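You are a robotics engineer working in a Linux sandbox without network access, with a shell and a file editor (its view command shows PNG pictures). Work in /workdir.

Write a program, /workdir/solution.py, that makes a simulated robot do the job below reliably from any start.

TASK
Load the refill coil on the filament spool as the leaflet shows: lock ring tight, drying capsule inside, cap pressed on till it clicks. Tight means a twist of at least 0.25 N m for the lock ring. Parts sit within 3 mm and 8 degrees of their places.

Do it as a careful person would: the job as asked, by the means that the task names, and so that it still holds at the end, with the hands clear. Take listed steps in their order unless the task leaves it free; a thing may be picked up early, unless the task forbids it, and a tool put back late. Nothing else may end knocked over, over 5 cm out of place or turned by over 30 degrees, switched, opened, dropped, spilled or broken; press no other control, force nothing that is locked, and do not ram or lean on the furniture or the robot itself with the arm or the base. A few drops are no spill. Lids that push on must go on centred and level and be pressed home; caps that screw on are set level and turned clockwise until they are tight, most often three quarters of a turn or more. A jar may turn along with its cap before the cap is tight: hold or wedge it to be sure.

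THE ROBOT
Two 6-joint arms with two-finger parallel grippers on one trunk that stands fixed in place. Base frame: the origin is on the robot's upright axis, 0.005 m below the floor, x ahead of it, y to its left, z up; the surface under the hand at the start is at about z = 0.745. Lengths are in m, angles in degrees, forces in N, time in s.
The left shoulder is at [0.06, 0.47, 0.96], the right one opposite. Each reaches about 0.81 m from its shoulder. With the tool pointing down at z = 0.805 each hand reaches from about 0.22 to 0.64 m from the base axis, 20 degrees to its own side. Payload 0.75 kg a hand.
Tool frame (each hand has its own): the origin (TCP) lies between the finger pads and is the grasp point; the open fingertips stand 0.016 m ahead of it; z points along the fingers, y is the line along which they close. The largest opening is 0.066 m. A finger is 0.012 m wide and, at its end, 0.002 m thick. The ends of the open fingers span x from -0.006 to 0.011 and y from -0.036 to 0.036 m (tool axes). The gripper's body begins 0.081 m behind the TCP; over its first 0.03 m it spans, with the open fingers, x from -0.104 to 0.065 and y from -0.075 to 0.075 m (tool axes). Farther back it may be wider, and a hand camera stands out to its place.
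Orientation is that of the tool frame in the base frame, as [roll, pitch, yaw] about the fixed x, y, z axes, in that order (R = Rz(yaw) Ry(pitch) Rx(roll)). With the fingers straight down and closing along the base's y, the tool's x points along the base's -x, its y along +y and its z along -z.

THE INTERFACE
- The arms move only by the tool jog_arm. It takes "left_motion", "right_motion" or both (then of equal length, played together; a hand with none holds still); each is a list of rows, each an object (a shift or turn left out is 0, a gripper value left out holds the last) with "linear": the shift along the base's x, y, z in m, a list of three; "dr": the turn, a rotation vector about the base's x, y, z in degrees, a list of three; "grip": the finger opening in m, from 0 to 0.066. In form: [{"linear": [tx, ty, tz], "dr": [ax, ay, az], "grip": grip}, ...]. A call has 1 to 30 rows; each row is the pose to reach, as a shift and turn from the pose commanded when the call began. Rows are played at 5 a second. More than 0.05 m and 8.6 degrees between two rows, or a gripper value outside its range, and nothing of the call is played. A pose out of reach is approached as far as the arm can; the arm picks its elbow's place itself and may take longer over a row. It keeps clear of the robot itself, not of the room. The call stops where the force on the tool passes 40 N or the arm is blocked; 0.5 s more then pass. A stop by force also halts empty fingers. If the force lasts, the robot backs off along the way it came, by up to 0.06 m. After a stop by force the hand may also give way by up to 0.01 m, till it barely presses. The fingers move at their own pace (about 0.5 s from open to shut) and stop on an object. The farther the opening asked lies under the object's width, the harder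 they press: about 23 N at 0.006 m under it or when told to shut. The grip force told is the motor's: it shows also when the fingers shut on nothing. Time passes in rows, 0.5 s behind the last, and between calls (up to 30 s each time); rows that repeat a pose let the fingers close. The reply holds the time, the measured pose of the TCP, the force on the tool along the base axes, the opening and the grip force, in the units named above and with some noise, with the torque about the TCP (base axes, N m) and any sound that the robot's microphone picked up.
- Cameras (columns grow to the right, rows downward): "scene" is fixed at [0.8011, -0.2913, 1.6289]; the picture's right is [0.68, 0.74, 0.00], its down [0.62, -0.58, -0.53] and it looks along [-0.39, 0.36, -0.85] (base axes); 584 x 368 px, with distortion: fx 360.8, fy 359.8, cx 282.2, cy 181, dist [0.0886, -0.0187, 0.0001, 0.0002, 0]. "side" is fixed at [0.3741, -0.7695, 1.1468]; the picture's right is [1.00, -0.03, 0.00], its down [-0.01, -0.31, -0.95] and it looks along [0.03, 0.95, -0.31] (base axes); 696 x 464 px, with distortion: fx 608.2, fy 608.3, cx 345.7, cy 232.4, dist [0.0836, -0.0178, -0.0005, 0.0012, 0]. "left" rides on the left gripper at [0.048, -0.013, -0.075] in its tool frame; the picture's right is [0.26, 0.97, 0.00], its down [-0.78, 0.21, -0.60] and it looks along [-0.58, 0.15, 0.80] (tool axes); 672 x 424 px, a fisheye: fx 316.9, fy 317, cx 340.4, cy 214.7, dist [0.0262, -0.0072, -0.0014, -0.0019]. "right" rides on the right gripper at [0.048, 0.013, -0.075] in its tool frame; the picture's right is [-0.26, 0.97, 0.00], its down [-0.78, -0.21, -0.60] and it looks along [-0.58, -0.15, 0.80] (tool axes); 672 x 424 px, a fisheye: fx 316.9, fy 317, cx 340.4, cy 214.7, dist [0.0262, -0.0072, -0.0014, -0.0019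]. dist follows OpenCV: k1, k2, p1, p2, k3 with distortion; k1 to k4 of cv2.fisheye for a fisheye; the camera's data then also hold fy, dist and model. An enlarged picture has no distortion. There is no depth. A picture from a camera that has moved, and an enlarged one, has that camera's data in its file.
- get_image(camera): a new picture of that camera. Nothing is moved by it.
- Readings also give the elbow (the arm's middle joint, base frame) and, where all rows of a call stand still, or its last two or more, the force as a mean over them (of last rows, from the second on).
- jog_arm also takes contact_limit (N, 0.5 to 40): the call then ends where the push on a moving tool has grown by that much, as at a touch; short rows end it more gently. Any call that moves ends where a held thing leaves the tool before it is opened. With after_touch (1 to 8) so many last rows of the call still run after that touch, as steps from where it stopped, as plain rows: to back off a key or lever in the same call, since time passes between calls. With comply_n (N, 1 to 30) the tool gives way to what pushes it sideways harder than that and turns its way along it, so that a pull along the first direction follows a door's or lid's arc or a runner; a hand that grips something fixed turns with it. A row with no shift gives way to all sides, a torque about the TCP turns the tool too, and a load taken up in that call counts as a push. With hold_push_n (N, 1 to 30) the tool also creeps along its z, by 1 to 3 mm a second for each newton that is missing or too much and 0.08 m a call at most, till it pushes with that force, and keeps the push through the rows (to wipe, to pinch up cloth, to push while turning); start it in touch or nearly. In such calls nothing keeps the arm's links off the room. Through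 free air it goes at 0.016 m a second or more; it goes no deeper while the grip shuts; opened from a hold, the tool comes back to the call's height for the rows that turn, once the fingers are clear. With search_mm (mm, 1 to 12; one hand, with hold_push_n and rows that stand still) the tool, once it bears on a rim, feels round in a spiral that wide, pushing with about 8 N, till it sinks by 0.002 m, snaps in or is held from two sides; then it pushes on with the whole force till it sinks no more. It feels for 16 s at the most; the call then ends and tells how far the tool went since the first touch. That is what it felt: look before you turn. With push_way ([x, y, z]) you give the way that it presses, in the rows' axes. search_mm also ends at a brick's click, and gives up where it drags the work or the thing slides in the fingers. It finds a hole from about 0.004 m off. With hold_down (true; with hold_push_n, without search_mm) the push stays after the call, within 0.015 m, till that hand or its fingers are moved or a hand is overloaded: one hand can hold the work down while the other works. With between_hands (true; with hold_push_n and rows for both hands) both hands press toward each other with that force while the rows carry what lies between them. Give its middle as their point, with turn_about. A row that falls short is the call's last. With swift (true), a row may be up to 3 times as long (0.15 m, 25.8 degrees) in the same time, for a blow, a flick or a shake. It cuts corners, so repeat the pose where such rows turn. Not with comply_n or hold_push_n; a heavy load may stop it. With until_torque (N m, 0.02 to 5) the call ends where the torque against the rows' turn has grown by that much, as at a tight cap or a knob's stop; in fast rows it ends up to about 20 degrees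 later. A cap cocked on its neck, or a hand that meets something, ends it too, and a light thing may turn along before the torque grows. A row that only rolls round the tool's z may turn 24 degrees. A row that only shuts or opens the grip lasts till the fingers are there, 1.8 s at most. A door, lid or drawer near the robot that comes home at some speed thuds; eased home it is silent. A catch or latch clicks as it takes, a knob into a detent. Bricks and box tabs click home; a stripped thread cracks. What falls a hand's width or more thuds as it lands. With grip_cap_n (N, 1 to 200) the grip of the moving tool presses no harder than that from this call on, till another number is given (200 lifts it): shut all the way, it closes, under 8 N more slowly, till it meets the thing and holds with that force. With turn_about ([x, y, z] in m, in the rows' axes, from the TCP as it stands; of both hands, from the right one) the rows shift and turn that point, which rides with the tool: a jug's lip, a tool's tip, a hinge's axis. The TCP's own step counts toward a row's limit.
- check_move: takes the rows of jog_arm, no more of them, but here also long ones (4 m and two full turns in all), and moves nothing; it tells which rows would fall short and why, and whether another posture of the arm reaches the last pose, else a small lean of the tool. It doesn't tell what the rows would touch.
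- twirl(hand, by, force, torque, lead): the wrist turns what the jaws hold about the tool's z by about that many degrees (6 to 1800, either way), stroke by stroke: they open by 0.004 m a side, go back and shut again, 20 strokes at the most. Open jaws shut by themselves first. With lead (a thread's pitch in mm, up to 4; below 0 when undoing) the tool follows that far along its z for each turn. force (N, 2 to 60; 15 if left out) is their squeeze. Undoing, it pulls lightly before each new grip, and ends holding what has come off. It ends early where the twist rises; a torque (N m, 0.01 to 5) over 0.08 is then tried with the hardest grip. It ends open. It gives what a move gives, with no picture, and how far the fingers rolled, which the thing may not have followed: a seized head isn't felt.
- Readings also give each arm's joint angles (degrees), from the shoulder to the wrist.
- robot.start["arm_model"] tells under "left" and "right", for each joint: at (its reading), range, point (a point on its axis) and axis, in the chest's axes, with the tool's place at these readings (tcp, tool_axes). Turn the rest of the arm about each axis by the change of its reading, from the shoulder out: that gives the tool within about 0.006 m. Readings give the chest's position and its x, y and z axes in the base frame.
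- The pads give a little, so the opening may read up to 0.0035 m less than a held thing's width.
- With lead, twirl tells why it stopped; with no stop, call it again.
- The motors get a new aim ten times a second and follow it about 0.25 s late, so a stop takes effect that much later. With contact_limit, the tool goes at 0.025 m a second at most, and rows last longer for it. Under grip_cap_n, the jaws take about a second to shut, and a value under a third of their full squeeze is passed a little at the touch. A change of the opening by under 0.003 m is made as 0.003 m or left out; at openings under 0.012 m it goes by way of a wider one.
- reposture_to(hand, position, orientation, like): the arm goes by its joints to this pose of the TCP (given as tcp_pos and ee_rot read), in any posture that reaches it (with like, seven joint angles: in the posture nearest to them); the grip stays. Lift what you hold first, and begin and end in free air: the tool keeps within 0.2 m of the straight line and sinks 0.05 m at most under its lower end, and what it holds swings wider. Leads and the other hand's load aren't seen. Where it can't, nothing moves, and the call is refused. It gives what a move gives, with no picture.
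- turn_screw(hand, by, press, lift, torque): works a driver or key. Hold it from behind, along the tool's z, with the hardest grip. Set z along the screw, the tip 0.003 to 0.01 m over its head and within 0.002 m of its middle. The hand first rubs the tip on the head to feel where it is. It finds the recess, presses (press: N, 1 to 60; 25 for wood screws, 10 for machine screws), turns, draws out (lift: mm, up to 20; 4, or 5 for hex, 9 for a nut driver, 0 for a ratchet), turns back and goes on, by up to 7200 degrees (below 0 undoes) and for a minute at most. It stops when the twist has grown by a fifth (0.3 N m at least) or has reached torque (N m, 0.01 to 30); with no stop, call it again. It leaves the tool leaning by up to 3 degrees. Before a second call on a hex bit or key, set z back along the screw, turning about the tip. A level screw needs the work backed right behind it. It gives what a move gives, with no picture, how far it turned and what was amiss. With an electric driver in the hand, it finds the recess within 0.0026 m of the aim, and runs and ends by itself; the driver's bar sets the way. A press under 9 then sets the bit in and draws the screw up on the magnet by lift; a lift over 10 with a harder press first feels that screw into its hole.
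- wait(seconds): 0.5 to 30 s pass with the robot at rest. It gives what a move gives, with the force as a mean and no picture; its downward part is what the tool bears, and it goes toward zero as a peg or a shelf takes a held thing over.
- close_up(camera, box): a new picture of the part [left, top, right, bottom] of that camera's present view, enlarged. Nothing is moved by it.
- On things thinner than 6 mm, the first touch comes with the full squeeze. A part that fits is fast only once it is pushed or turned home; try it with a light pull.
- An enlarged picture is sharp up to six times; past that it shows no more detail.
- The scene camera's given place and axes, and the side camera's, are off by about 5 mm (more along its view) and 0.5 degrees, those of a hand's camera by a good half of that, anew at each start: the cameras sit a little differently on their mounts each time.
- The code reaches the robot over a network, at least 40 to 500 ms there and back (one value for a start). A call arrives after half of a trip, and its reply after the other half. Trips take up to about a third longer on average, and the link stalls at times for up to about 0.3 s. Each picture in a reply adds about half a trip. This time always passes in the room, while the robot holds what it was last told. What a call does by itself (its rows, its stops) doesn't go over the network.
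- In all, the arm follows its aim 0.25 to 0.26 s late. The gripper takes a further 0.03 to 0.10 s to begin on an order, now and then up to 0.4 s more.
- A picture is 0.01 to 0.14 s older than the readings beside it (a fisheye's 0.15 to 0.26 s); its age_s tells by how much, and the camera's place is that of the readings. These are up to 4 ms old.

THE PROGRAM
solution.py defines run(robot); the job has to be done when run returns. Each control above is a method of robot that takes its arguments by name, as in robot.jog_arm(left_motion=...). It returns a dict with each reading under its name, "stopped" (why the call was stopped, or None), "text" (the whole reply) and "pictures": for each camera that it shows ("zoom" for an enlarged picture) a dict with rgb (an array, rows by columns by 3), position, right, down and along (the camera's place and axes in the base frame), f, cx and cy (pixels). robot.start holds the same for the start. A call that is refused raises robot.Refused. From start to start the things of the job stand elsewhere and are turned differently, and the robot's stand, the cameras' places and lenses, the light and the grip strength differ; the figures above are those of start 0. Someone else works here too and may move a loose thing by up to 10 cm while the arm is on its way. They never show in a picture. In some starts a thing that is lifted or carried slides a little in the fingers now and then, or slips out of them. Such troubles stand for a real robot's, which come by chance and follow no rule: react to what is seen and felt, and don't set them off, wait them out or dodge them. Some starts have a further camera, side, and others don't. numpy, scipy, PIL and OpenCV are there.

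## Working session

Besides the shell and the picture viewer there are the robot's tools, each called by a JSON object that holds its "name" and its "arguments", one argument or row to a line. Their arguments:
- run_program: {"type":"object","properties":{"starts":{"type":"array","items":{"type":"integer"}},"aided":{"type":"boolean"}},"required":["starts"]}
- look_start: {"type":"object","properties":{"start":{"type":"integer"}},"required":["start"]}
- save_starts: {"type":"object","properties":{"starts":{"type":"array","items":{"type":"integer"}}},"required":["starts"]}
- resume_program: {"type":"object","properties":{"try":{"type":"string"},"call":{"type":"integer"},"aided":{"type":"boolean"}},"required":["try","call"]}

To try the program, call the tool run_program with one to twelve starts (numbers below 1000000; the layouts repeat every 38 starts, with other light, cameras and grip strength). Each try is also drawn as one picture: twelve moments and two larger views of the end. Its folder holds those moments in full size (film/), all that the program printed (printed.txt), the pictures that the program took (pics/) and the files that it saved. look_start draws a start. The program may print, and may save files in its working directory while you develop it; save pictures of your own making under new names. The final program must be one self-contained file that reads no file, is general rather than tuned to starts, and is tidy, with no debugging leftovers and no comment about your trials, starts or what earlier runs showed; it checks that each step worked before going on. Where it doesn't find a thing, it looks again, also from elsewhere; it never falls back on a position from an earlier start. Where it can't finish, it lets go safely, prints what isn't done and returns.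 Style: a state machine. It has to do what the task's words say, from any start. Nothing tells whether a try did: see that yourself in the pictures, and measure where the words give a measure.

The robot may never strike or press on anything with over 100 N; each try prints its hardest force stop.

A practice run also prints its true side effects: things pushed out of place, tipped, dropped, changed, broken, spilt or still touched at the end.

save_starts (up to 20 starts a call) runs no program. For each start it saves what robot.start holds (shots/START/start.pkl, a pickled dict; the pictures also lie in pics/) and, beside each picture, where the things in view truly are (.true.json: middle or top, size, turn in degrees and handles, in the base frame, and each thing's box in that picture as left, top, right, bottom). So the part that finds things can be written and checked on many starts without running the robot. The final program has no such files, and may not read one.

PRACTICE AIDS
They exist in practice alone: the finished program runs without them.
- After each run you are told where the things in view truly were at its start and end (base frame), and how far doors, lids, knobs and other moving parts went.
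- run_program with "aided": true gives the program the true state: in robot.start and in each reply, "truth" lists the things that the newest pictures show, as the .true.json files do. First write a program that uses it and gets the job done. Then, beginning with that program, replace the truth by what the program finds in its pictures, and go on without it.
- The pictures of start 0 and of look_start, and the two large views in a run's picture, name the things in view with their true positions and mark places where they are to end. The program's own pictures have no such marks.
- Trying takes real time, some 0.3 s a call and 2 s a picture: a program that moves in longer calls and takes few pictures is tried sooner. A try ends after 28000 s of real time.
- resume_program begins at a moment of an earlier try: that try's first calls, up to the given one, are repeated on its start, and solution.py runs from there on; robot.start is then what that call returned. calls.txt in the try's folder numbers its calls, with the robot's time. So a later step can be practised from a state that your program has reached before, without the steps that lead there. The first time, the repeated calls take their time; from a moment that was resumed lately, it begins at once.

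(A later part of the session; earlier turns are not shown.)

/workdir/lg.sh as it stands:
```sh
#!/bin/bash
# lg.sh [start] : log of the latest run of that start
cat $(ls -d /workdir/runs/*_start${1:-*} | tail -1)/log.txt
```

{"name": "run_program", "arguments": {
  "starts": [96,97,77,79,84,85,87,92,93,94,98,100],
  "aided": true
}}

```text
start 96: the program ran to its end; ended at 1035 s after 524 calls; force stops 0; side effects: none; picture: runs/026_start96/film.png
truly, at the start (base frame, m): refill coil middle [0.549, 0.203, 0.778], turned 45.0 degrees; spool flange middle [0.35, -0.24, 0.769], turned -105.0 degrees; drying capsule middle [0.409, 0.08, 0.791], turned -55.0 degrees; lock ring middle [0.372, -0.07, 0.764], turned -124.0 degrees; stem cap middle [0.382, 0.171, 0.771], turned 65.0 degrees; work board middle [0.465, -0.03, 0.76], turned -96.0 degrees; spool half middle [0.509, -0.035, 0.8], turned -96.0 degrees
truly, at the end (base frame, m): refill coil middle [0.498, -0.041, 0.782], turned 40.0 degrees; spool flange middle [0.497, -0.041, 0.806], turned -78.0 degrees; drying capsule middle [0.497, -0.041, 0.821], turned -64.0 degrees; lock ring middle [0.498, -0.041, 0.825], turned -143.0 degrees; stem cap middle [0.498, -0.041, 0.848], turned 26.0 degrees
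The lock ring took a twist of 0.47 N m.
The spool is loaded.

start 97: the program ran to its end; ended at 919 s after 515 calls; force stops 0; side effects: none; picture: runs/026_start97/film.png
truly, at the start (base frame, m): refill coil middle [0.436, 0.321, 0.765], turned -99.0 degrees; spool flange middle [0.482, -0.151, 0.757], turned -87.0 degrees; drying capsule middle [0.325, 0.077, 0.779], turned 96.0 degrees; lock ring middle [0.334, -0.012, 0.752], turned -23.0 degrees; stem cap middle [0.312, 0.19, 0.758], turned 68.0 degrees; work board middle [0.425, 0.041, 0.748], turned -87.0 degrees; spool half middle [0.47, 0.043, 0.787], turned -87.0 degrees; spool leaflet middle [0.747, -0.027, 0.869], turned -93.0 degrees
truly, at the end (base frame, m): refill coil middle [0.468, 0.045, 0.769], turned -132.0 degrees; spool flange middle [0.468, 0.045, 0.794], turned -52.0 degrees; drying capsule middle [0.468, 0.046, 0.809], turned 86.0 degrees; lock ring middle [0.468, 0.045, 0.813], turned -31.0 degrees; stem cap middle [0.468, 0.045, 0.835], turned 90.0 degrees
The lock ring took a twist of 0.54 N m.
The spool is loaded.

start 77: the program ran to its end; ended at 1014 s after 534 calls; force stops 0; side effects: none; picture: runs/026_start77/film.png
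truly, at the start (base frame, m): refill coil middle [0.533, 0.284, 0.769], turned -119.0 degrees; spool flange middle [0.634, -0.141, 0.761], turned 116.0 degrees; drying capsule middle [0.467, 0.133, 0.783], turned 36.0 degrees; lock ring middle [0.451, 0.062, 0.756], turned -87.0 degrees; stem cap middle [0.38, 0.048, 0.762], turned -6.0 degrees; work board middle [0.545, 0.078, 0.752], turned -87.0 degrees; spool half middle [0.59, 0.08, 0.791], turned -87.0 degrees
truly, at the end (base frame, m): refill coil middle [0.591, 0.083, 0.773], turned -154.0 degrees; spool flange middle [0.591, 0.083, 0.798], turned 171.0 degrees; drying capsule middle [0.591, 0.083, 0.813], turned 35.0 degrees; lock ring middle [0.591, 0.083, 0.817], turned -148.0 degrees; stem cap middle [0.591, 0.083, 0.84], turned -4.0 degrees
The lock ring took a twist of 0.58 N m.
The spool is loaded.

start 79: the program ran to its end; ended at 902 s after 524 calls; force stops 0; side effects: none; picture: runs/026_start79/film.png
truly, at the start (base frame, m): refill coil middle [0.562, 0.298, 0.778], turned -121.0 degrees; spool flange middle [0.583, -0.166, 0.77], turned -75.0 degrees; drying capsule middle [0.438, -0.019, 0.792], turned 53.0 degrees; lock ring middle [0.434, 0.047, 0.765], turned -94.0 degrees; stem cap middle [0.391, 0.186, 0.771], turned -51.0 degrees; work board middle [0.529, 0.05, 0.761], turned -94.0 degrees; spool half middle [0.574, 0.047, 0.8], turned -94.0 degrees
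truly, at the end (base frame, m): refill coil middle [0.571, 0.046, 0.782], turned -165.0 degrees; spool flange middle [0.571, 0.046, 0.807], turned -19.0 degrees; drying capsule middle [0.571, 0.045, 0.822], turned 63.0 degrees; lock ring middle [0.571, 0.046, 0.826], turned -115.0 degrees; stem cap middle [0.571, 0.046, 0.848], turned -83.0 degrees
The lock ring took a twist of 0.58 N m.
The spool is loaded.

start 84: the program ran to its end; ended at 939 s after 593 calls; force stops 0; side effects: none; picture: runs/026_start84/film.png
truly, at the start (base frame, m): refill coil middle [0.629, 0.2, 0.763], turned 179.0 degrees; spool flange middle [0.587, -0.239, 0.755], turned -119.0 degrees; drying capsule middle [0.476, 0.114, 0.777], turned -96.0 degrees; lock ring middle [0.475, 0.042, 0.75], turned 66.0 degrees; stem cap middle [0.452, 0.177, 0.756], turned 115.0 degrees; work board middle [0.554, -0.004, 0.746], turned -96.0 degrees; spool half middle [0.599, -0.009, 0.785], turned -96.0 degrees
truly, at the end (base frame, m): refill coil middle [0.592, -0.025, 0.767], turned 172.0 degrees; spool flange middle [0.592, -0.025, 0.792], turned -168.0 degrees; drying capsule middle [0.593, -0.025, 0.807], turned -106.0 degrees; lock ring middle [0.592, -0.025, 0.811], turned 54.0 degrees; stem cap middle [0.592, -0.025, 0.834], turned -177.0 degrees
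The lock ring took a twist of 0.54 N m.
The spool is loaded.

start 85: the program ran to its end; ended at 997 s after 540 calls; force stops 0; side effects: none; picture: runs/026_start85/film.png
truly, at the start (base frame, m): refill coil middle [0.524, 0.28, 0.759], turned 25.0 degrees; spool flange middle [0.621, -0.201, 0.75], turned 156.0 degrees; drying capsule middle [0.446, 0.131, 0.772], turned -88.0 degrees; lock ring middle [0.457, 0.04, 0.745], turned -28.0 degrees; stem cap middle [0.459, -0.183, 0.752], turned -56.0 degrees; work board middle [0.539, 0.024, 0.741], turned -88.0 degrees; spool half middle [0.584, 0.026, 0.781], turned -88.0 degrees
truly, at the end (base frame, m): refill coil middle [0.569, 0.034, 0.763], turned 34.0 degrees; spool flange middle [0.569, 0.034, 0.787], turned 137.0 degrees; drying capsule middle [0.569, 0.034, 0.802], turned -57.0 degrees; lock ring middle [0.569, 0.034, 0.806], turned -73.0 degrees; stem cap middle [0.569, 0.034, 0.829], turned 34.0 degrees
The lock ring took a twist of 0.52 N m.
The spool is loaded.

start 87: the program ran to its end; ended at 1092 s after 577 calls; force stops 0; side effects: none; picture: runs/026_start87/film.png
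truly, at the start (base frame, m): refill coil middle [0.591, 0.153, 0.763], turned 43.0 degrees; spool flange middle [0.607, -0.262, 0.755], turned 80.0 degrees; drying capsule middle [0.439, 0.051, 0.777], turned -85.0 degrees; lock ring middle [0.444, -0.069, 0.75], turned -85.0 degrees; stem cap middle [0.372, -0.236, 0.754], turned -103.0 degrees; work board middle [0.538, -0.051, 0.746], turned -85.0 degrees; spool half middle [0.582, -0.048, 0.785], turned -85.0 degrees
truly, at the end (base frame, m): refill coil middle [0.568, -0.058, 0.767], turned 58.0 degrees; spool flange middle [0.568, -0.058, 0.792], turned 126.0 degrees; drying capsule middle [0.567, -0.058, 0.807], turned -93.0 degrees; lock ring middle [0.568, -0.058, 0.811], turned -73.0 degrees; stem cap middle [0.568, -0.058, 0.834], turned 161.0 degrees
carry: the left arm stopped: stopped in row 10 (left hand): the held thing left the tool; the commanded pose is now the measured one
grip: the spool flange is not where it was
The lock ring took a twist of 0.54 N m.
The spool is loaded.

start 92: the program ran to its end; ended at 1145 s after 632 calls; force stops 0; side effects: none; picture: runs/026_start92/film.png
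truly, at the start (base frame, m): refill coil middle [0.527, 0.152, 0.771], turned 165.0 degrees; spool flange middle [0.514, -0.308, 0.763], turned -169.0 degrees; drying capsule middle [0.426, -0.086, 0.785], turned -68.0 degrees; lock ring middle [0.404, -0.142, 0.758], turned 6.0 degrees; stem cap middle [0.305, -0.217, 0.761], turned 11.0 degrees; work board middle [0.491, -0.1, 0.754], turned -92.0 degrees; spool half middle [0.536, -0.102, 0.793], turned -92.0 degrees
truly, at the end (base frame, m): refill coil middle [0.53, -0.149, 0.775], turned 127.0 degrees; spool flange middle [0.53, -0.149, 0.8], turned -172.0 degrees; drying capsule middle [0.531, -0.148, 0.815], turned -76.0 degrees; lock ring middle [0.53, -0.149, 0.819], turned -20.0 degrees; stem cap middle [0.53, -0.149, 0.841], turned -88.0 degrees; spool half middle [0.53, -0.149, 0.793], turned -104.0 degrees; work board middle [0.491, -0.1, 0.754], turned -92.0 degrees
carry: the refill coil cannot be set down as it is held
carry: the refill coil cannot be set down as it is held
grip: the spool flange is not where it was
The lock ring took a twist of 0.47 N m.
The spool is loaded.

start 93: the program ran to its end; ended at 1040 s after 540 calls; force stops 0; side effects: refill coil on the floor; picture: runs/026_start93/film.png
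truly, at the start (base frame, m): refill coil middle [0.552, 0.086, 0.761], turned 117.0 degrees; spool flange middle [0.588, -0.355, 0.753], turned -59.0 degrees; drying capsule middle [0.456, -0.088, 0.775], turned 53.0 degrees; lock ring middle [0.429, -0.182, 0.748], turned -155.0 degrees; stem cap middle [0.339, -0.21, 0.752], turned -2.0 degrees; work board middle [0.527, -0.147, 0.744], turned -96.0 degrees; spool half middle [0.572, -0.152, 0.783], turned -96.0 degrees
truly, at the end (base frame, m): refill coil middle [0.245, 0.1, 0.051], turned 49.0 degrees; spool flange middle [0.588, -0.355, 0.753], turned -59.0 degrees; drying capsule middle [0.456, -0.088, 0.775], turned 53.0 degrees; lock ring middle [0.429, -0.182, 0.748], turned -155.0 degrees; stem cap middle [0.339, -0.21, 0.752], turned -2.0 degrees; work board middle [0.527, -0.147, 0.744], turned -96.0 degrees; spool half middle [0.572, -0.152, 0.783], turned -96.0 degrees
approach: the refill coil is not where it was
locate: the refill coil is not to be seen
locate: the refill coil is not to be seen
locate: the refill coil is not to be seen
locate: the refill coil is not to be seen
locate: the refill coil is not to be seen
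locate: the refill coil is not to be seen
locate: the refill coil is not to be seen
locate: the refill coil is not to be seen
Not done: refill coil, spool flange, lock ring, drying capsule, stem cap

start 94: the program ran to its end; ended at 1328 s after 751 calls; force stops 0; side effects: none; picture: runs/026_start94/film.png
truly, at the start (base frame, m): refill coil middle [0.548, 0.069, 0.76], turned -22.0 degrees; spool flange middle [0.525, -0.351, 0.751], turned -121.0 degrees; drying capsule middle [0.401, -0.058, 0.773], turned -7.0 degrees; lock ring middle [0.369, -0.128, 0.746], turned -94.0 degrees; stem cap middle [0.322, -0.211, 0.753], turned -22.0 degrees; work board middle [0.464, -0.125, 0.742], turned -94.0 degrees; spool half middle [0.509, -0.128, 0.781], turned -94.0 degrees; spool leaflet middle [0.788, -0.199, 0.864], turned -103.0 degrees
truly, at the end (base frame, m): refill coil middle [0.504, -0.137, 0.764], turned -105.0 degrees; spool flange middle [0.504, -0.137, 0.788], turned -168.0 degrees; drying capsule middle [0.505, -0.137, 0.803], turned -14.0 degrees; lock ring middle [0.504, -0.137, 0.807], turned -108.0 degrees; stem cap middle [0.504, -0.137, 0.83], turned -62.0 degrees; spool half middle [0.504, -0.137, 0.781], turned -96.0 degrees; work board middle [0.464, -0.125, 0.742], turned -94.0 degrees
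grip: the spool flange is not where it was
lift: the right arm stopped: stopped in row 6 (right hand): the held thing left the tool; the commanded pose is now the measured one
lift: the right arm stopped: stopped in row 8 (right hand): the held thing left the tool; the commanded pose is now the measured one
insert: the spool flange does not go on
insert: the lock ring does not go on
The lock ring took a twist of 0.46 N m.
The spool is loaded.

start 98: the program ran to its end; ended at 1194 s after 650 calls; force stops 0; side effects: none; picture: runs/026_start98/film.png
truly, at the start (base frame, m): refill coil middle [0.468, 0.117, 0.759], turned 79.0 degrees; spool flange middle [0.44, -0.311, 0.75], turned -95.0 degrees; drying capsule middle [0.36, -0.061, 0.772], turned -88.0 degrees; lock ring middle [0.317, -0.163, 0.745], turned 120.0 degrees; stem cap middle [0.322, -0.302, 0.752], turned -108.0 degrees; work board middle [0.411, -0.113, 0.741], turned -95.0 degrees; spool half middle [0.456, -0.117, 0.781], turned -95.0 degrees
truly, at the end (base frame, m): refill coil middle [0.449, -0.144, 0.763], turned 112.0 degrees; spool flange middle [0.449, -0.144, 0.787], turned -88.0 degrees; drying capsule middle [0.449, -0.144, 0.802], turned -98.0 degrees; lock ring middle [0.449, -0.144, 0.806], turned 136.0 degrees; stem cap middle [0.449, -0.144, 0.829], turned -46.0 degrees; spool half middle [0.449, -0.144, 0.781], turned -98.0 degrees; work board middle [0.412, -0.112, 0.741], turned -95.0 degrees
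insert: the spool flange does not go on
plan: neither hand can get at the spool flange
insert: the lock ring does not go on
The lock ring took a twist of 0.63 N m.
The spool is loaded.

start 100: the program ran to its end; ended at 1027 s after 576 calls; force stops 0; side effects: none; picture: runs/026_start100/film.png
truly, at the start (base frame, m): refill coil middle [0.541, 0.082, 0.768], turned -152.0 degrees; spool flange middle [0.561, -0.356, 0.759], turned -96.0 degrees; drying capsule middle [0.485, -0.116, 0.781], turned -102.0 degrees; lock ring middle [0.443, -0.207, 0.754], turned 20.0 degrees; stem cap middle [0.398, -0.289, 0.761], turned -129.0 degrees; work board middle [0.536, -0.157, 0.75], turned -96.0 degrees; spool half middle [0.581, -0.162, 0.789], turned -96.0 degrees
truly, at the end (base frame, m): refill coil middle [0.574, -0.168, 0.772], turned -166.0 degrees; spool flange middle [0.575, -0.168, 0.796], turned -80.0 degrees; drying capsule middle [0.575, -0.168, 0.811], turned -103.0 degrees; lock ring middle [0.574, -0.168, 0.815], turned 2.0 degrees; stem cap middle [0.574, -0.168, 0.838], turned -100.0 degrees; spool half middle [0.574, -0.168, 0.789], turned -101.0 degrees; work board middle [0.537, -0.157, 0.75], turned -96.0 degrees
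The lock ring took a twist of 0.50 N m.
The spool is loaded.
```

```bash
cd /workdir; ./lg.sh 93 | awk '/## plan/{f=1} f' | grep -vE "search (stem cap|lock ring|drying|spool fl)|stack|stem support" | cut -c1-200 | head -50
```

```text
 72 ## plan
 72 == refill coil left cost 2.268 tilt 26.658 [-45.64  49.63  70.36  13.79  35.29  16.17] from [558.62  72.57 740.18] [ 0. -0.  1.] STOPOVER [384.91  53.52 740.85] [0. 0. 1.]
 72 ## approach
 75   f041 search refill coil sup 0.87 n 472 col 0.50 err 0.14 p [559.71  76.21 741.76] lean [-0.13 -0.09] T [0.552, 0.086, 0.761] 0 117.0
 75 ## grip
 77   f042 refill coil sup 0.88 n 507 col 0.44 err 0.07 p [ 0.12  0.13 -0.74] lean [-0.19 -0.07] T [0.552, 0.086, 0.761] 0 117.0
 79   f043 refill coil sup 0.88 n 386 col 0.52 err 0.08 p [-0.27 -0.09  0.06] lean [-0.18 -0.08] T [0.552, 0.086, 0.761] 0 117.0
 82    width 39.6 off [ 0.37 -1.32 -1.14]
 82 ## draw_in
 82 ## lift
 84   f044 refill coil sup 0.92 n 314 col 0.58 err 0.09 p [5.79 0.37 6.51] lean [-8.57 -3.69] T [0.55, 0.086, 0.863] 9 115.0
 85   f045 refill coil sup 0.92 n 313 col 0.58 err 0.09 p [ 0.03  0.13 -0.03] lean [-8.57 -3.71] T [0.55, 0.086, 0.863] 9 115.0
 85 ## carry
 87   f046 refill coil sup 0.93 n 319 col 0.58 err 0.09 p [-0.5  -0.06  0.08] lean [ 0.31 -0.4 ] T [0.377, 0.06, 0.861] 1 115.0
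 87 ## set_down
 88    h 20 miss [-0.09 -0.45  1.68] F [ 0.11 -0.66 -2.11] w 36.0
 89    h 16 miss [-0.32  0.02  0.85] F [-0.3   0.56 -2.6 ] w 36.0
 90    h 12 miss [-0.24 -0.21  1.07] F [-0.12  0.35 -2.47] w 36.0
 91    h 8 miss [ 0.05 -0.21  0.62] F [-0.5   0.81 -2.17] w 36.0
 92    h 4 miss [-0.54  1.21 -0.43] F [-0.56  1.49 -2.11] w 36.0
 93    h -1 miss [-1.19  1.55  0.64] F [-3.26  4.15  1.68] w 36.0
 94    h -6 miss [-2.34  0.19  1.14] F [-3.57  4.02  2.23] w 35.2
 95    h -11 miss [-2.1  -0.88  4.4 ] F [-6.    6.3   6.43] w 34.8
 98    !! 185.0 left None ['heard: thud']
 98 ## locate
107   f048 search refill coil sup 0.23 n 92 col 0.33 err 4.11 p [ 828.74 -236.14  742.28] lean [27.27 -9.75] T [0.239, 0.098, 0.055] 139 51.0
107   f049 search refill coil sup 0.25 n 153 col 0.38 err 2.63 p [ 837.98 -231.56  742.17] lean [ 1.31 -1.25] T [0.239, 0.098, 0.055] 139 51.0
107   f050 search refill coil sup 0.33 n 169 col 0.36 err 1.74 p [ 842.2  -231.05  744.77] lean [-4.56  0.6 ] T [0.239, 0.098, 0.055] 139 51.0
110   f051 search refill coil sup 0.18 n 81 col 0.13 err 3.41 p [ 561.75 -177.91  810.65] lean [-4.    8.24] T [0.239, 0.098, 0.055] 139 51.0
110   f052 search refill coil sup 0.33 n 169 col 0.17 err 5.57 p [ 555.49 -113.76  784.25] lean [ -4.49 -17.98] T [0.239, 0.098, 0.055] 139 51.0
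110   f053 search refill coil sup 0.26 n 157 col 0.20 err 1.99 p [ 551.98 -228.88  793.59] lean [17.1  11.26] T [0.239, 0.098, 0.055] 139 51.0
123   f064 search refill coil sup 0.27 n 157 col 0.38 err 1.45 p [ 834.88 -213.21  746.31] lean [ 1.46 -7.05] T [0.24, 0.098, 0.055] 139 51.0
124   f065 search refill coil sup 0.30 n 129 col 0.08 err 2.16 p [ 569.76 -157.33  767.99] lean [ -7.05 -17.62] T [0.24, 0.098, 0.055] 139 51.0
127   f066 search refill coil sup 0.37 n 111 col 0.44 err 4.85 p [ 841.46 -213.3   737.37] lean [10.89 -7.05] T [0.24, 0.098, 0.054] 139 51.0
128   f067 search refill coil sup 0.34 n 178 col 0.28 err 2.57 p [ 576.38 -165.87  834.89] lean [24.83  0.79] T [0.24, 0.098, 0.054] 139 51.0
136   f068 search refill coil sup 0.41 n 127 col 0.30 err 1.09 p [ 565.91 -157.88  761.6 ] lean [-23.6    0.78] T [0.24, 0.098, 0.054] 139 51.0
139   f069 search refill coil sup 0.29 n 58 col 0.20 err 3.05 p [ 577.45 -171.12  743.8 ] lean [-8.26  1.73] T [0.24, 0.098, 0.054] 139 51.0
142   f070 search refill coil sup 0.33 n 183 col 0.41 err 2.35 p [ 847.54 -237.79  740.36] lean [-0.7   3.29] T [0.24, 0.098, 0.054] 139 51.0
143   f071 search refill coil sup 0.63 n 198 col 0.31 err 3.54 p [ 574.22 -161.51  789.46] lean [23.52  0.64] T [0.24, 0.098, 0.054] 139 51.0
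146   f072 search refill coil sup 0.33 n 178 col 0.34 err 1.75 p [ 836.15 -214.43  743.19] lean [ 3.8  -8.75] T [0.24, 0.098, 0.054] 139 51.0
146 ## plan
146 == refill coil right cost 0.117 tilt 30.464 [ 31.33  48.96  54.91  10.43  66.89 -34.75] from [ 574.22 -161.51  789.46] [0.41 0.01 0.91]
146 ## approach
148   f073 search refill coil sup 0.39 n 124 col 0.30 err 0.67 p [ 550.64 -162.9   750.28] lean [12.65  2.45] T [0.24, 0.098, 0.054] 139 51.0
148 #### SETBACK the refill coil is not where it was
148 ## recover
150 ## locate
158   f075 search refill coil sup 0.25 n 100 col 0.33 err 4.09 p [ 846.32 -232.29  745.07] lean [-5.07  8.63] T [0.24, 0.098, 0.054] 139 51.0
158   f076 search refill coil sup 0.18 n 112 col 0.31 err 3.63 p [ 839.28 -224.21  732.27] lean [ 11.25 -13.13] T [0.24, 0.098, 0.054] 139 51.0
158   f077 search refill coil sup 0.28 n 142 col 0.44 err 1.67 p [ 849.49 -258.61  737.75] lean [ 3.63 18.3 ] T [0.24, 0.098, 0.054] 139 51.0
```

View /workdir/runs/026_start93/film.png

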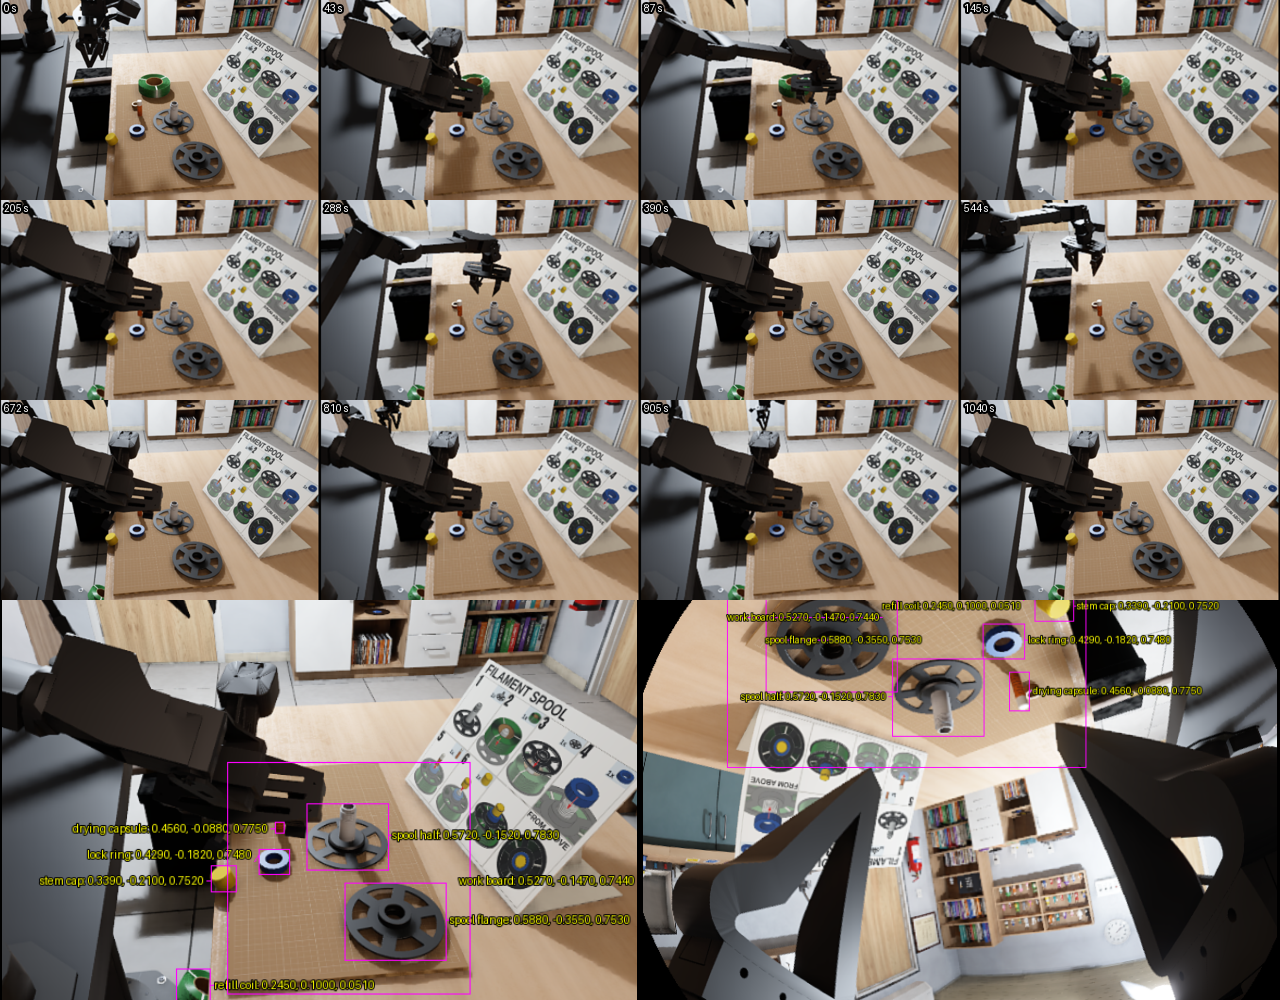

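```bash
cd /workdir && ./lg.sh 98 | awk '/== spool flange/{f=1} /== lock ring/{f=0} f' | grep -vE "search (stem cap|lock ring|drying)|stem support|## (plan|appr|draw|recov|next)" | cut -c1-170 | head -90
```

```text
109 == spool flange right cost 0.104 tilt 15.0 [ 22.01  26.11 115.62   2.28  22.98  -6.06] from [ 450.81 -308.9   741.75] [-0.01  0.    1.  ]
113   f056 search spool flange sup 0.75 n 525 col 0.98 err 0.15 p [ 440.06 -313.21  738.85] lean [0.06 0.01] T [0.44, -0.311, 0.75] 0 -95.0
113 ## grip
115   f057 spool flange sup 0.73 n 535 col 0.91 err 0.07 p [ 0.22 -0.18 -0.23] lean [0.   0.01] T [0.44, -0.311, 0.75] 0 -95.0
117   f058 spool flange sup 0.71 n 438 col 0.90 err 0.09 p [0.27 0.11 0.02] lean [ 0.25 -0.01] T [0.44, -0.311, 0.75] 0 -95.0
119    width 49.1 off [ 0.32 -0.58  0.04]
119 ## lift
121   f059 spool flange sup 0.77 n 430 col 0.85 err 0.08 p [ 0.26 -1.01 -0.15] lean [0.19 0.15] T [0.44, -0.313, 0.852] 0 -94.0
121 ## carry
123   f060 spool flange sup 0.77 n 436 col 0.91 err 0.08 p [-0.33 -0.04 -0.15] lean [-0.03 -0.05] T [0.453, -0.144, 0.855] 0 -85.0
124   f061 stack sup 0.94 n 375 col 0.59 err 0.14 p [-2.09  5.97  0.  ] lean [-0.1  -0.07] T [0.453, -0.145, 0.781] 0 -95.0
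124 ## carry
126   f062 spool flange sup 0.77 n 428 col 0.92 err 0.08 p [ 0.33  0.37 -0.04] lean [ 0.05 -0.11] T [0.452, -0.139, 0.854] 0 -85.0
127   f063 stack sup 0.93 n 374 col 0.59 err 0.14 p [-0.    0.07  0.01] lean [-0.1  -0.08] T [0.453, -0.145, 0.781] 0 -95.0
127 ## insert
128    h 62 miss [0.31 0.05 0.48] F [-1.23 -1.07 -0.11] w 49.1
129    h 58 miss [ 0.66 -0.13  0.5 ] F [-1.23 -0.78 -0.05] w 49.1
130    h 54 miss [ 0.13  0.1  -0.11] F [0.73 0.48 0.74] w 49.1
131    h 45 miss [0.77 0.82 2.89] F [-1.55 -1.09  3.59] w 49.1
132    h 43 miss [0.77 0.82 4.9 ] F [-2.45 -2.16  5.84] w 49.1
133    h 50 miss [0.96 0.88 0.3 ] F [ 2.61  2.06 -2.95] w 49.1
134   f064 spool flange sup 0.75 n 422 col 0.92 err 0.08 p [-0.32 -0.28 -0.04] lean [ 0.06 -0.07] T [0.452, -0.138, 0.838] 0 -85.0
135    rocked 47.274 [-3.94 -3.2   3.24]
136    h 42 miss [2.29 0.96 5.1 ] F [-2.46 -2.11  4.72] w 49.1
137    h 50 miss [0.83 0.06 0.86] F [ 2.93  2.28 -2.71] w 49.1
138   f065 spool flange sup 0.76 n 427 col 0.92 err 0.08 p [-0.51 -0.25 -0.19] lean [0.7  0.15] T [0.452, -0.138, 0.839] 0 -84.0
139    rocked 46.785 [-3.87 -3.54  4.3 ]
140    h 42 miss [1.86 1.74 5.11] F [-1.03 -1.16  5.58] w 49.1
141    h 50 miss [-0.77  0.32 -1.06] F [-0.16 -0.07 -3.53] w 49.1
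142   f066 spool flange sup 0.76 n 413 col 0.92 err 0.08 p [ 0.06 -0.15  0.56] lean [0.93 1.15] T [0.452, -0.139, 0.837] 1 -86.0
143    rocked 47.251 [-2.74 -2.79  4.07]
144    h 42 miss [2.3  1.3  4.99] F [-1.05 -1.22  4.89] w 49.1
145    h 50 miss [-0.23  0.87  0.21] F [ 2.5   1.69 -2.89] w 49.1
146   f067 spool flange sup 0.76 n 421 col 0.92 err 0.08 p [-0.66 -0.49 -0.01] lean [1.07 0.92] T [0.449, -0.136, 0.838] 1 -85.0
147    rocked 47.209 [-3.47 -3.41  4.6 ]
148    h 42 miss [2.26 1.85 4.89] F [-2.77 -2.45  5.75] w 49.1
149    h 50 miss [-0.11  0.02 -1.46] F [ 1.98  1.8  -3.24] w 49.1
150   f068 spool flange sup 0.75 n 411 col 0.92 err 0.08 p [-0.54 -0.32  0.01] lean [1.03 0.77] T [0.453, -0.141, 0.836] 1 -85.0
151    rocked 42.695 [-3.84 -3.51 -0.34]
152    h 38 miss [ 1.77 -0.91  2.5 ] F [-2.59 -2.45  3.48] w 49.1
153    h 33 miss [ 2.2  -0.82  7.38] F [-6.11 -5.77 11.96] w 49.1
154    rocked 39.997 [-3.48 -3.29  5.38]
155    h 35 miss [2.23 0.42 4.77] F [-2.82 -2.76  7.91] w 49.1
155 #### SETBACK the spool flange does not go on
158 ## locate
160   f069 stack sup 0.63 n 593 col 0.63 err 0.07 p [ 1.83 -5.35  0.01] lean [0.41 0.27] T [0.454, -0.143, 0.781] 0 -96.0
165   f070 search spool flange sup 0.08 n 56 col 0.91 err 3.43 p [ 174.75 -284.25  762.83] lean [ 13.37 -13.3 ] T [0.455, -0.141, 0.823] 16 -84.0
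165   f071 search spool flange sup 0.22 n 50 col 0.43 err 8.06 p [ 201.14 -293.3   755.62] lean [ 2.27 20.36] T [0.455, -0.141, 0.823] 16 -84.0
168   f072 search spool flange sup 0.13 n 94 col 0.84 err 4.38 p [199.56 -29.36 758.89] lean [-9.51 27.59] T [0.455, -0.141, 0.823] 16 -84.0
168   f073 search spool flange sup 0.16 n 43 col 0.60 err 4.15 p [178.45 -11.66 761.73] lean [ 3.86 -5.65] T [0.455, -0.141, 0.823] 16 -84.0
168   f074 search spool flange sup 0.21 n 62 col 0.79 err 4.77 p [186.9  -11.18 763.15] lean [11.31 13.77] T [0.455, -0.141, 0.823] 16 -84.0
171   f075 search spool flange sup 0.68 n 158 col 0.72 err 6.44 p [ 440.77 -118.16  749.7 ] lean [21.5  32.37] T [0.455, -0.141, 0.823] 16 -84.0
171   f076 search spool flange sup 0.44 n 216 col 0.20 err 2.86 p [461.1  -56.12 772.99] lean [-8.36 -4.77] T [0.455, -0.141, 0.823] 16 -84.0
171   f077 search spool flange sup 0.28 n 153 col 0.78 err 2.55 p [456.53 -57.56 767.09] lean [ 7.21 32.34] T [0.455, -0.141, 0.823] 16 -84.0
178 #### SETBACK neither hand can get at the spool flange
180 ## locate
181   f085 stack sup 0.63 n 591 col 0.63 err 0.07 p [0.1 0.2 0. ] lean [0.3  0.23] T [0.454, -0.143, 0.781] 0 -96.0
186   f086 search spool flange sup 0.06 n 39 col 0.94 err 3.06 p [ 163.76 -291.63  740.31] lean [ 2.77 -6.93] T [0.455, -0.141, 0.823] 16 -84.0
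186   f087 search spool flange sup 0.18 n 78 col 0.37 err 5.47 p [ 180.99 -274.69  725.83] lean [ -0.13 -13.24] T [0.455, -0.141, 0.823] 16 -84.0
189   f088 search spool flange sup 0.15 n 104 col 0.97 err 3.52 p [159.07  -2.64 770.06] lean [-17.19  10.91] T [0.455, -0.141, 0.823] 16 -84.0
189   f089 search spool flange sup 0.19 n 51 col 0.59 err 4.47 p [189.78 -13.8  761.93] lean [-6.78 -5.22] T [0.455, -0.141, 0.823] 16 -84.0
189   f090 search spool flange sup 0.18 n 45 col 0.83 err 5.62 p [190.63   3.56 767.26] lean [ 11.35 -15.94] T [0.455, -0.141, 0.823] 16 -84.0
192   f091 search spool flange sup 0.49 n 141 col 0.69 err 6.52 p [ 424.7  -103.82  770.56] lean [20.48 32.02] T [0.455, -0.141, 0.823] 16 -84.0
192   f092 search spool flange sup 0.46 n 154 col 0.39 err 3.39 p [434.62 -61.37 787.31] lean [1.01 9.39] T [0.455, -0.141, 0.823] 16 -84.0
192   f093 search spool flange sup 0.31 n 198 col 0.42 err 3.54 p [454.53 -59.47 785.91] lean [ 9.7  28.66] T [0.455, -0.141, 0.823] 16 -84.0
194   f094 search spool flange sup 0.59 n 197 col 0.67 err 6.22 p [ 431.27 -177.65  800.13] lean [21.56 32.46] T [0.455, -0.141, 0.823] 16 -84.0
194   f095 search spool flange sup 0.73 n 538 col 0.88 err 0.56 p [ 454.99 -145.85  810.91] lean [ 6.6  13.79] T [0.455, -0.141, 0.823] 16 -84.0
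204   f103 search spool flange sup 0.11 n 30 col 0.51 err 2.37 p [ 194.74 -190.48  762.51] lean [ -9.63 -16.53] T [0.455, -0.141, 0.823] 16 -84.0
205   f104 search spool flange sup 0.17 n 43 col 0.55 err 5.99 p [ 199.86 -139.23  740.69] lean [ -3.18 -37.07] T [0.455, -0.141, 0.823] 16 -84.0
206   f105 search spool flange sup 0.18 n 121 col 0.98 err 2.48 p [ 856.72 -486.77  754.72] lean [15.92 16.43] T [0.455, -0.141, 0.823] 16 -84.0
209   f106 search spool flange sup 0.72 n 603 col 0.95 err 0.36 p [ 453.8  -145.1   811.86] lean [ 6.65 14.13] T [0.455, -0.141, 0.823] 16 -84.0
209 == spool flange right cost 0.018 tilt 20.0 [41.88 36.59 77.71 -5.75 60.38 -1.27] from [ 453.8  -145.1   811.86] [0.12 0.25 0.96]
212   f107 search spool flange sup 0.72 n 421 col 0.93 err 0.14 p [ 455.19 -146.07  811.06] lean [ 6.61 14.24] T [0.455, -0.141, 0.823] 16 -84.0
212 ## grip
214   f108 spool flange sup 0.68 n 491 col 0.94 err 0.08 p [0.1  0.3  0.48] lean [ 6.79 14.17] T [0.455, -0.141, 0.823] 16 -84.0
216   f109 spool flange sup 0.72 n 428 col 0.90 err 0.09 p [ 0.04 -0.48 -0.12] lean [ 6.81 14.06] T [0.455, -0.141, 0.823] 16 -84.0
218    width 48.3 off [-0.54  0.24 -1.36]
218 ## insert
219    h 31 miss [ 0.84  0.17 -1.02] F [ 4.54  3.67 -2.47] w 48.3
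220    h 26 miss [ 0.66 -0.05 -0.82] F [-0.26 -0.52  0.74] w 48.3
221    h 21 miss [ 0.74 -0.    0.08] F [-0.72 -0.43  0.71] w 48.3
222    h 16 miss [ 0.79 -0.06 -0.01] F [-0.58  0.14  0.62] w 48.3
223    h 11 miss [ 0.46 -0.25 -0.21] F [-0.88 -1.04  0.75] w 48.3
224    h 6 miss [ 0.86  0.23 -0.6 ] F [0.84 0.82 1.31] w 48.3
225    h 1 miss [ 0.54 -0.15  0.29] F [-0.42 -0.41  0.88] w 48.3
226    h -4 miss [1.63 0.59 3.9 ] F [-4.05 -3.52  8.58] w 48.5
227   f110 spool flange sup 0.75 n 309 col 0.85 err 0.09 p [-1.09 -0.13  0.12] lean [-0.   0.1] T [0.454, -0.143, 0.787] 0 -85.0
227 ## release
230 ## inspect
231   f111 spool flange sup 0.73 n 497 col 0.91 err 0.08 p [0.02 0.24 0.36] lean [ 0.04 -0.11] T [0.454, -0.143, 0.787] 0 -85.0
```

```bash
cd /workdir && F='search (stem cap|drying)|stem support|## (plan|appr|draw|recov|next|lift|grip)'; echo 98; ./lg.sh 98 | awk '/== lock ring/{f=1} /SETBACK the lock/{exit} f' | grep -vE "$F" | cut -c1-150 | head -44; echo 94; ./lg.sh 94 | grep -E "stack|  f[0-9]+ stem sup|SETBACK|==|calib " | sed -n '10,60p' | cut -c1-150 | head -40
```

```text
98
232 == lock ring right cost 0.281 tilt 15.0 [ 54.47  27.46 118.3  -22.39  23.78  58.02] from [ 316.65 -161.52  736.52] [ 0.   -0.01  1.  ]
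234   f113 search lock ring sup 0.88 n 296 col 0.85 err 0.27 p [ 317.9  -165.1   738.17] lean [0.26 0.12] T [0.317, -0.163, 0.745] 0 120.0
236   f114 lock ring sup 0.67 n 298 col 0.86 err 0.10 p [ 0.71  0.   -0.53] lean [-0.27  0.03] T [0.317, -0.163, 0.745] 0 120.0
238   f115 lock ring sup 0.68 n 298 col 0.81 err 0.08 p [ 0.13  0.14 -0.01] lean [-0.22  0.08] T [0.317, -0.163, 0.745] 0 120.0
240    width 51.2 off [-0.93 -1.4  -1.05]
242   f116 lock ring sup 0.74 n 275 col 0.80 err 0.11 p [ 0.05 -1.48  0.55] lean [-0.44  0.79] T [0.317, -0.162, 0.851] 1 120.0
242 ## carry
244   f117 lock ring sup 0.77 n 287 col 0.92 err 0.11 p [0.09 0.1  0.  ] lean [ 0.1  -0.24] T [0.454, -0.143, 0.851] 0 140.0
245   f118 stem sup 0.62 n 45 col 0.78 err 0.60 p [ 0.28  0.12 -0.35] lean [-0. -0.] T [0.454, -0.144, 0.781] 0 -96.0
246   f119 stack sup 0.81 n 428 col 0.78 err 0.12 p [-1.55  6.24  0.  ] lean [ 0.04 -0.33] T [0.454, -0.144, 0.781] 0 -96.0
246 ## carry
248   f120 lock ring sup 0.77 n 284 col 0.93 err 0.11 p [ 0.1   0.24 -0.07] lean [-0.09 -0.18] T [0.452, -0.137, 0.851] 0 140.0
249   f121 stem sup 0.14 n 11 col 0.48 err 0.79 p [0.11 1.01 0.73] lean [0. 0.] T [0.454, -0.144, 0.781] 0 -96.0
250   f122 stack sup 0.80 n 429 col 0.78 err 0.12 p [0.04 0.03 0.  ] lean [ 0.04 -0.29] T [0.454, -0.144, 0.781] 0 -96.0
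250 ## insert
251    h 37 miss [0.12 0.85 1.37] F [-0.82 -0.34  1.23] w 51.2
252    h 33 miss [-0.02  1.    1.17] F [-0.21 -0.37  1.41] w 51.2
253    h 29 miss [ 0.62  0.47 -0.12] F [-0.08 -0.12  0.99] w 51.2
254    h 20 miss [1.54 1.01 2.21] F [-0.3  -0.03  7.99] w 51.2
255    h 18 miss [1.86 1.21 4.99] F [-4.65 -3.62  8.27] w 51.2
256    h 26 miss [ 0.49 -0.14  0.2 ] F [ 2.46  1.56 -2.15] w 51.2
257   f123 lock ring sup 0.76 n 283 col 0.94 err 0.11 p [-0.35  0.13 -0.09] lean [0.2  0.44] T [0.452, -0.138, 0.833] 1 140.0
258    rocked 22.239 [-6.86 -5.01  6.41]
259    h 17 miss [1.85 1.17 4.89] F [-4.46 -3.51  8.54] w 51.2
260    h 25 miss [1.04 0.41 0.36] F [ 2.97  2.58 -2.22] w 51.2
261   f124 lock ring sup 0.77 n 284 col 0.94 err 0.11 p [-0.08 -0.34  0.29] lean [0.18 0.15] T [0.452, -0.137, 0.833] 0 141.0
262    rocked 22.627 [-4.28 -4.04  5.41]
263    h 18 miss [3.3  1.88 4.96] F [-2.54 -2.02  6.65] w 51.2
264    h 26 miss [ 0.    0.45 -0.5 ] F [ 1.76  1.41 -2.48] w 51.2
265   f125 lock ring sup 0.77 n 279 col 0.94 err 0.11 p [0.05 0.26 0.16] lean [0.32 0.61] T [0.453, -0.138, 0.832] 1 141.0
266    rocked 22.883 [-4.54 -3.64  7.02]
267    h 18 miss [2.94 1.79 5.  ] F [-1.55 -1.71  6.5 ] w 51.2
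268    h 26 miss [2.01 1.02 1.69] F [ 3.72  2.78 -1.85] w 51.2
269   f126 lock ring sup 0.77 n 281 col 0.93 err 0.11 p [ 0.01 -0.29 -0.7 ] lean [-0.33 -0.35] T [0.452, -0.135, 0.834] 0 141.0
270    rocked 21.909 [-3.87 -3.54  4.36]
271    h 17 miss [2.78 1.12 5.  ] F [-3.29 -2.66  7.43] w 51.2
272    h 25 miss [ 0.59  0.56 -0.74] F [ 2.25  1.92 -2.19] w 51.2
273   f127 lock ring sup 0.78 n 284 col 0.92 err 0.11 p [-0.12 -0.    0.34] lean [-0.16  0.03] T [0.454, -0.139, 0.832] 0 141.0
274    rocked 17.338 [-3.23 -2.7  -0.05]
275    h 12 miss [2.06 0.61 2.8 ] F [-2.38 -2.13  5.45] w 51.2
276    h 7 miss [2.96 0.69 7.58] F [-5.93 -5.   11.77] w 51.2
277    rocked 15.019 [-4.3  -4.58  5.62]
278    h 10 miss [2.9  0.71 4.91] F [-3.61 -2.62  7.5 ] w 51.2
94
 17   f010 stack sup 0.09 n 31 col 0.89 err 3.51 p [ 2.13 -2.79  3.86] lean [ 0.05 -1.19] T [0.509, -0.128, 0.781] 0 -94.0
 19   f011 stack sup 0.83 n 751 col 0.84 err 0.34 p [  6.06  26.78 -29.05] lean [3.02 1.83] T [0.509, -0.128, 0.781] 0 -94.0
 24 calib [ 487.2  -145.74  728.06] [array([-0.65,  0.34,  0.67, -3.38, -0.06, -0.05]), array([0., 0., 0., 0., 0., 0.])] 0.163 2.191
 28 calib [ 488.35 -146.85  727.48] [array([-0.91,  0.77,  0.04, -3.04,  0.16, -0.93]), array([0., 0., 0., 0., 0., 0.])] 0.27 2.328
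 32 calib [ 486.84 -143.39  736.64] [array([-0.88,  0.26, -0.39, -3.11,  0.86, -1.57]), array([0., 0., 0., 0., 0., 0.])] 0.601 1.961
 36 calib [ 486.84 -143.44  736.49] [array([-0.87,  0.23, -0.32, -3.11,  0.81, -1.55]), array([0., 0., 0., 0., 0., 0.])] 0.576 1.943
 40 calib [ 486.79 -143.33  736.16] [array([-0.87,  0.15, -0.14, -3.1 ,  0.71, -1.53]), array([0., 0., 0., 0., 0., 0.])] 0.626 1.901
 46 calib [ 512.26 -124.97  737.41] [array([ 1.54,  0.06, -0.17, -3.1 ,  0.77, -1.53]), array([-0.05, -0.23,  0.83,  3.09, -3.15,  0.19])] 0.569 4.525
 50 calib [ 512.57 -124.63  738.28] [array([ 1.57, -0.05, -0.12, -3.1 ,  0.79, -1.52]), array([-0.29, -0.21,  0.66,  3.07, -2.93, -0.54])] 0.533 4.564
 54 calib [ 513.47 -123.94  738.38] [array([ 1.66, -0.06, -0.12, -3.1 ,  0.79, -1.52]), array([-0.45, -0.09,  0.14,  3.02, -2.65, -0.79])] 0.633 4.677
 58 calib [ 513.71 -123.77  738.31] [array([ 1.68, -0.05, -0.12, -3.1 ,  0.79, -1.52]), array([-0.46, -0.06,  0.11,  3.03, -2.64, -0.81])] 0.618 4.707
 62 calib [ 513.49 -123.96  738.07] [array([ 1.66, -0.02, -0.14, -3.1 ,  0.78, -1.53]), array([-0.45, -0.11,  0.21,  3.01, -2.71, -0.77])] 0.6 4.679
 64   f034 stack sup 0.13 n 104 col 0.69 err 7.89 p [  0.95 -11.26  -0.86] lean [-2.64 -1.65] T [0.509, -0.128, 0.781] 0 -94.0
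 65   f035 stack sup 0.76 n 351 col 0.78 err 1.02 p [-0.46  4.36  5.08] lean [0.01 0.06] T [0.509, -0.128, 0.781] 0 -94.0
 66   f036 stack sup 0.82 n 820 col 0.84 err 0.30 p [ 0.17 -0.33  0.6 ] lean [0.21 0.03] T [0.509, -0.128, 0.781] 0 -94.0
 67   f037 stack sup 0.82 n 923 col 0.85 err 0.06 p [0.02 0.16 0.  ] lean [ 0.18 -0.04] T [0.509, -0.128, 0.781] 0 -94.0
 83 == refill coil left cost 2.151 tilt 23.27 [-32.34  48.61  71.14 -11.65  38.52 -25.53] from [550.69  72.58 741.49] [0. 0. 1.] STOPOVER [296.06  91.
106   f056 stack sup 0.82 n 922 col 0.85 err 0.06 p [0.09 0.14 0.  ] lean [ 0.17 -0.03] T [0.509, -0.128, 0.781] 0 -94.0
122 == refill coil right cost 0.063 tilt 26.658 [63.45 44.62 79.27 -1.   27.24  6.86] from [297.26  93.93 736.49] [-0.3   0.02  0.95]
137   f076 stack sup 0.73 n 479 col 0.88 err 0.11 p [ 2.7  -5.53  0.01] lean [-0.37  0.4 ] T [0.509, -0.128, 0.781] 0 -94.0
140   f078 stack sup 0.73 n 497 col 0.88 err 0.11 p [-0.08  0.04  0.01] lean [-0.37  0.39] T [0.509, -0.128, 0.781] 0 -94.0
164   f084 stem sup 0.71 n 312 col 0.93 err 0.13 p [-0.49  1.75  0.23] lean [-0.11 -0.06] T [0.51, -0.131, 0.781] 0 -94.0
164 == spool flange right cost 0.052 tilt 20.0 [ 15.13  33.23 103.74  -2.06  23.24   4.47] from [ 529.86 -345.81  737.76] [ 0. -0.  1.]
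168 #### SETBACK the spool flange is not where it was
173   f087 stack sup 0.85 n 852 col 0.61 err 0.06 p [0.13 0.21 0.  ] lean [-0.02  0.  ] T [0.51, -0.131, 0.781] 0 -94.0
185 == spool flange right cost 0.063 tilt 15.0 [ 21.63  25.74 113.88  -0.84  25.78   3.09] from [ 457.19 -313.62  749.32] [ 0.01 -0.    1.  ]
187 == spool flange right cost 0.063 tilt 15.0 [ 22.36  30.06 108.08   0.67  27.44  -2.21] from [ 475.73 -297.98  739.69] [0.01 0.01 1.  ]
196 #### SETBACK the right arm stopped: stopped in row 6 (right hand): the held thing left the tool; the commanded pose is now the measured one
202   f101 stack sup 0.84 n 845 col 0.61 err 0.06 p [0.76 0.43 0.  ] lean [-0.01  0.02] T [0.51, -0.131, 0.781] 0 -94.0
214 == spool flange right cost 0.203 tilt 15.0 [ 17.87  26.4  112.38  16.14  29.8  -44.76] from [ 456.59 -313.87  750.11] [ 0.01 -0.    1.  ]
216 == spool flange right cost 0.284 tilt 15.0 [ 27.35  32.16 104.33 -19.91  35.36  64.87] from [ 476.31 -297.72  738.49] [0. 0. 1.]
225 #### SETBACK the right arm stopped: stopped in row 8 (right hand): the held thing left the tool; the commanded pose is now the measured one
232   f115 stack sup 0.86 n 867 col 0.61 err 0.06 p [0.42 0.4  0.01] lean [-0.04 -0.07] T [0.51, -0.131, 0.781] 0 -94.0
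245 == spool flange right cost 0.311 tilt 15.0 [ 17.71  32.77 103.26  20.36  36.71 -68.61] from [ 476.72 -294.52  737.9 ] [ 0. -0.  1.]
258   f131 stack sup 0.70 n 435 col 0.68 err 0.14 p [ 4.08 -6.67  0.02] lean [-1.02  0.93] T [0.51, -0.131, 0.781] 0 -94.0
261   f133 stack sup 0.70 n 452 col 0.70 err 0.14 p [-0.23  0.08  0.02] lean [-1.02  0.89] T [0.51, -0.131, 0.781] 0 -94.0
289 #### SETBACK the spool flange does not go on
294   f139 stack sup 0.48 n 478 col 0.65 err 0.08 p [-3.77  6.22  0.  ] lean [0.12 0.27] T [0.51, -0.131, 0.781] 0 -94.0
295   f140 stack sup 0.65 n 433 col 0.70 err 0.15 p [-0.08 -0.56  0.01] lean [-0.59 -0.1 ] T [0.51, -0.131, 0.781] 0 -94.0
314 == spool flange right cost 0.036 tilt 20.0 [33.81 34.05 87.23 12.38 32.11 13.9 ] from [ 515.2  -127.62  810.95] [ 0.02 -0.29  0.96]
```

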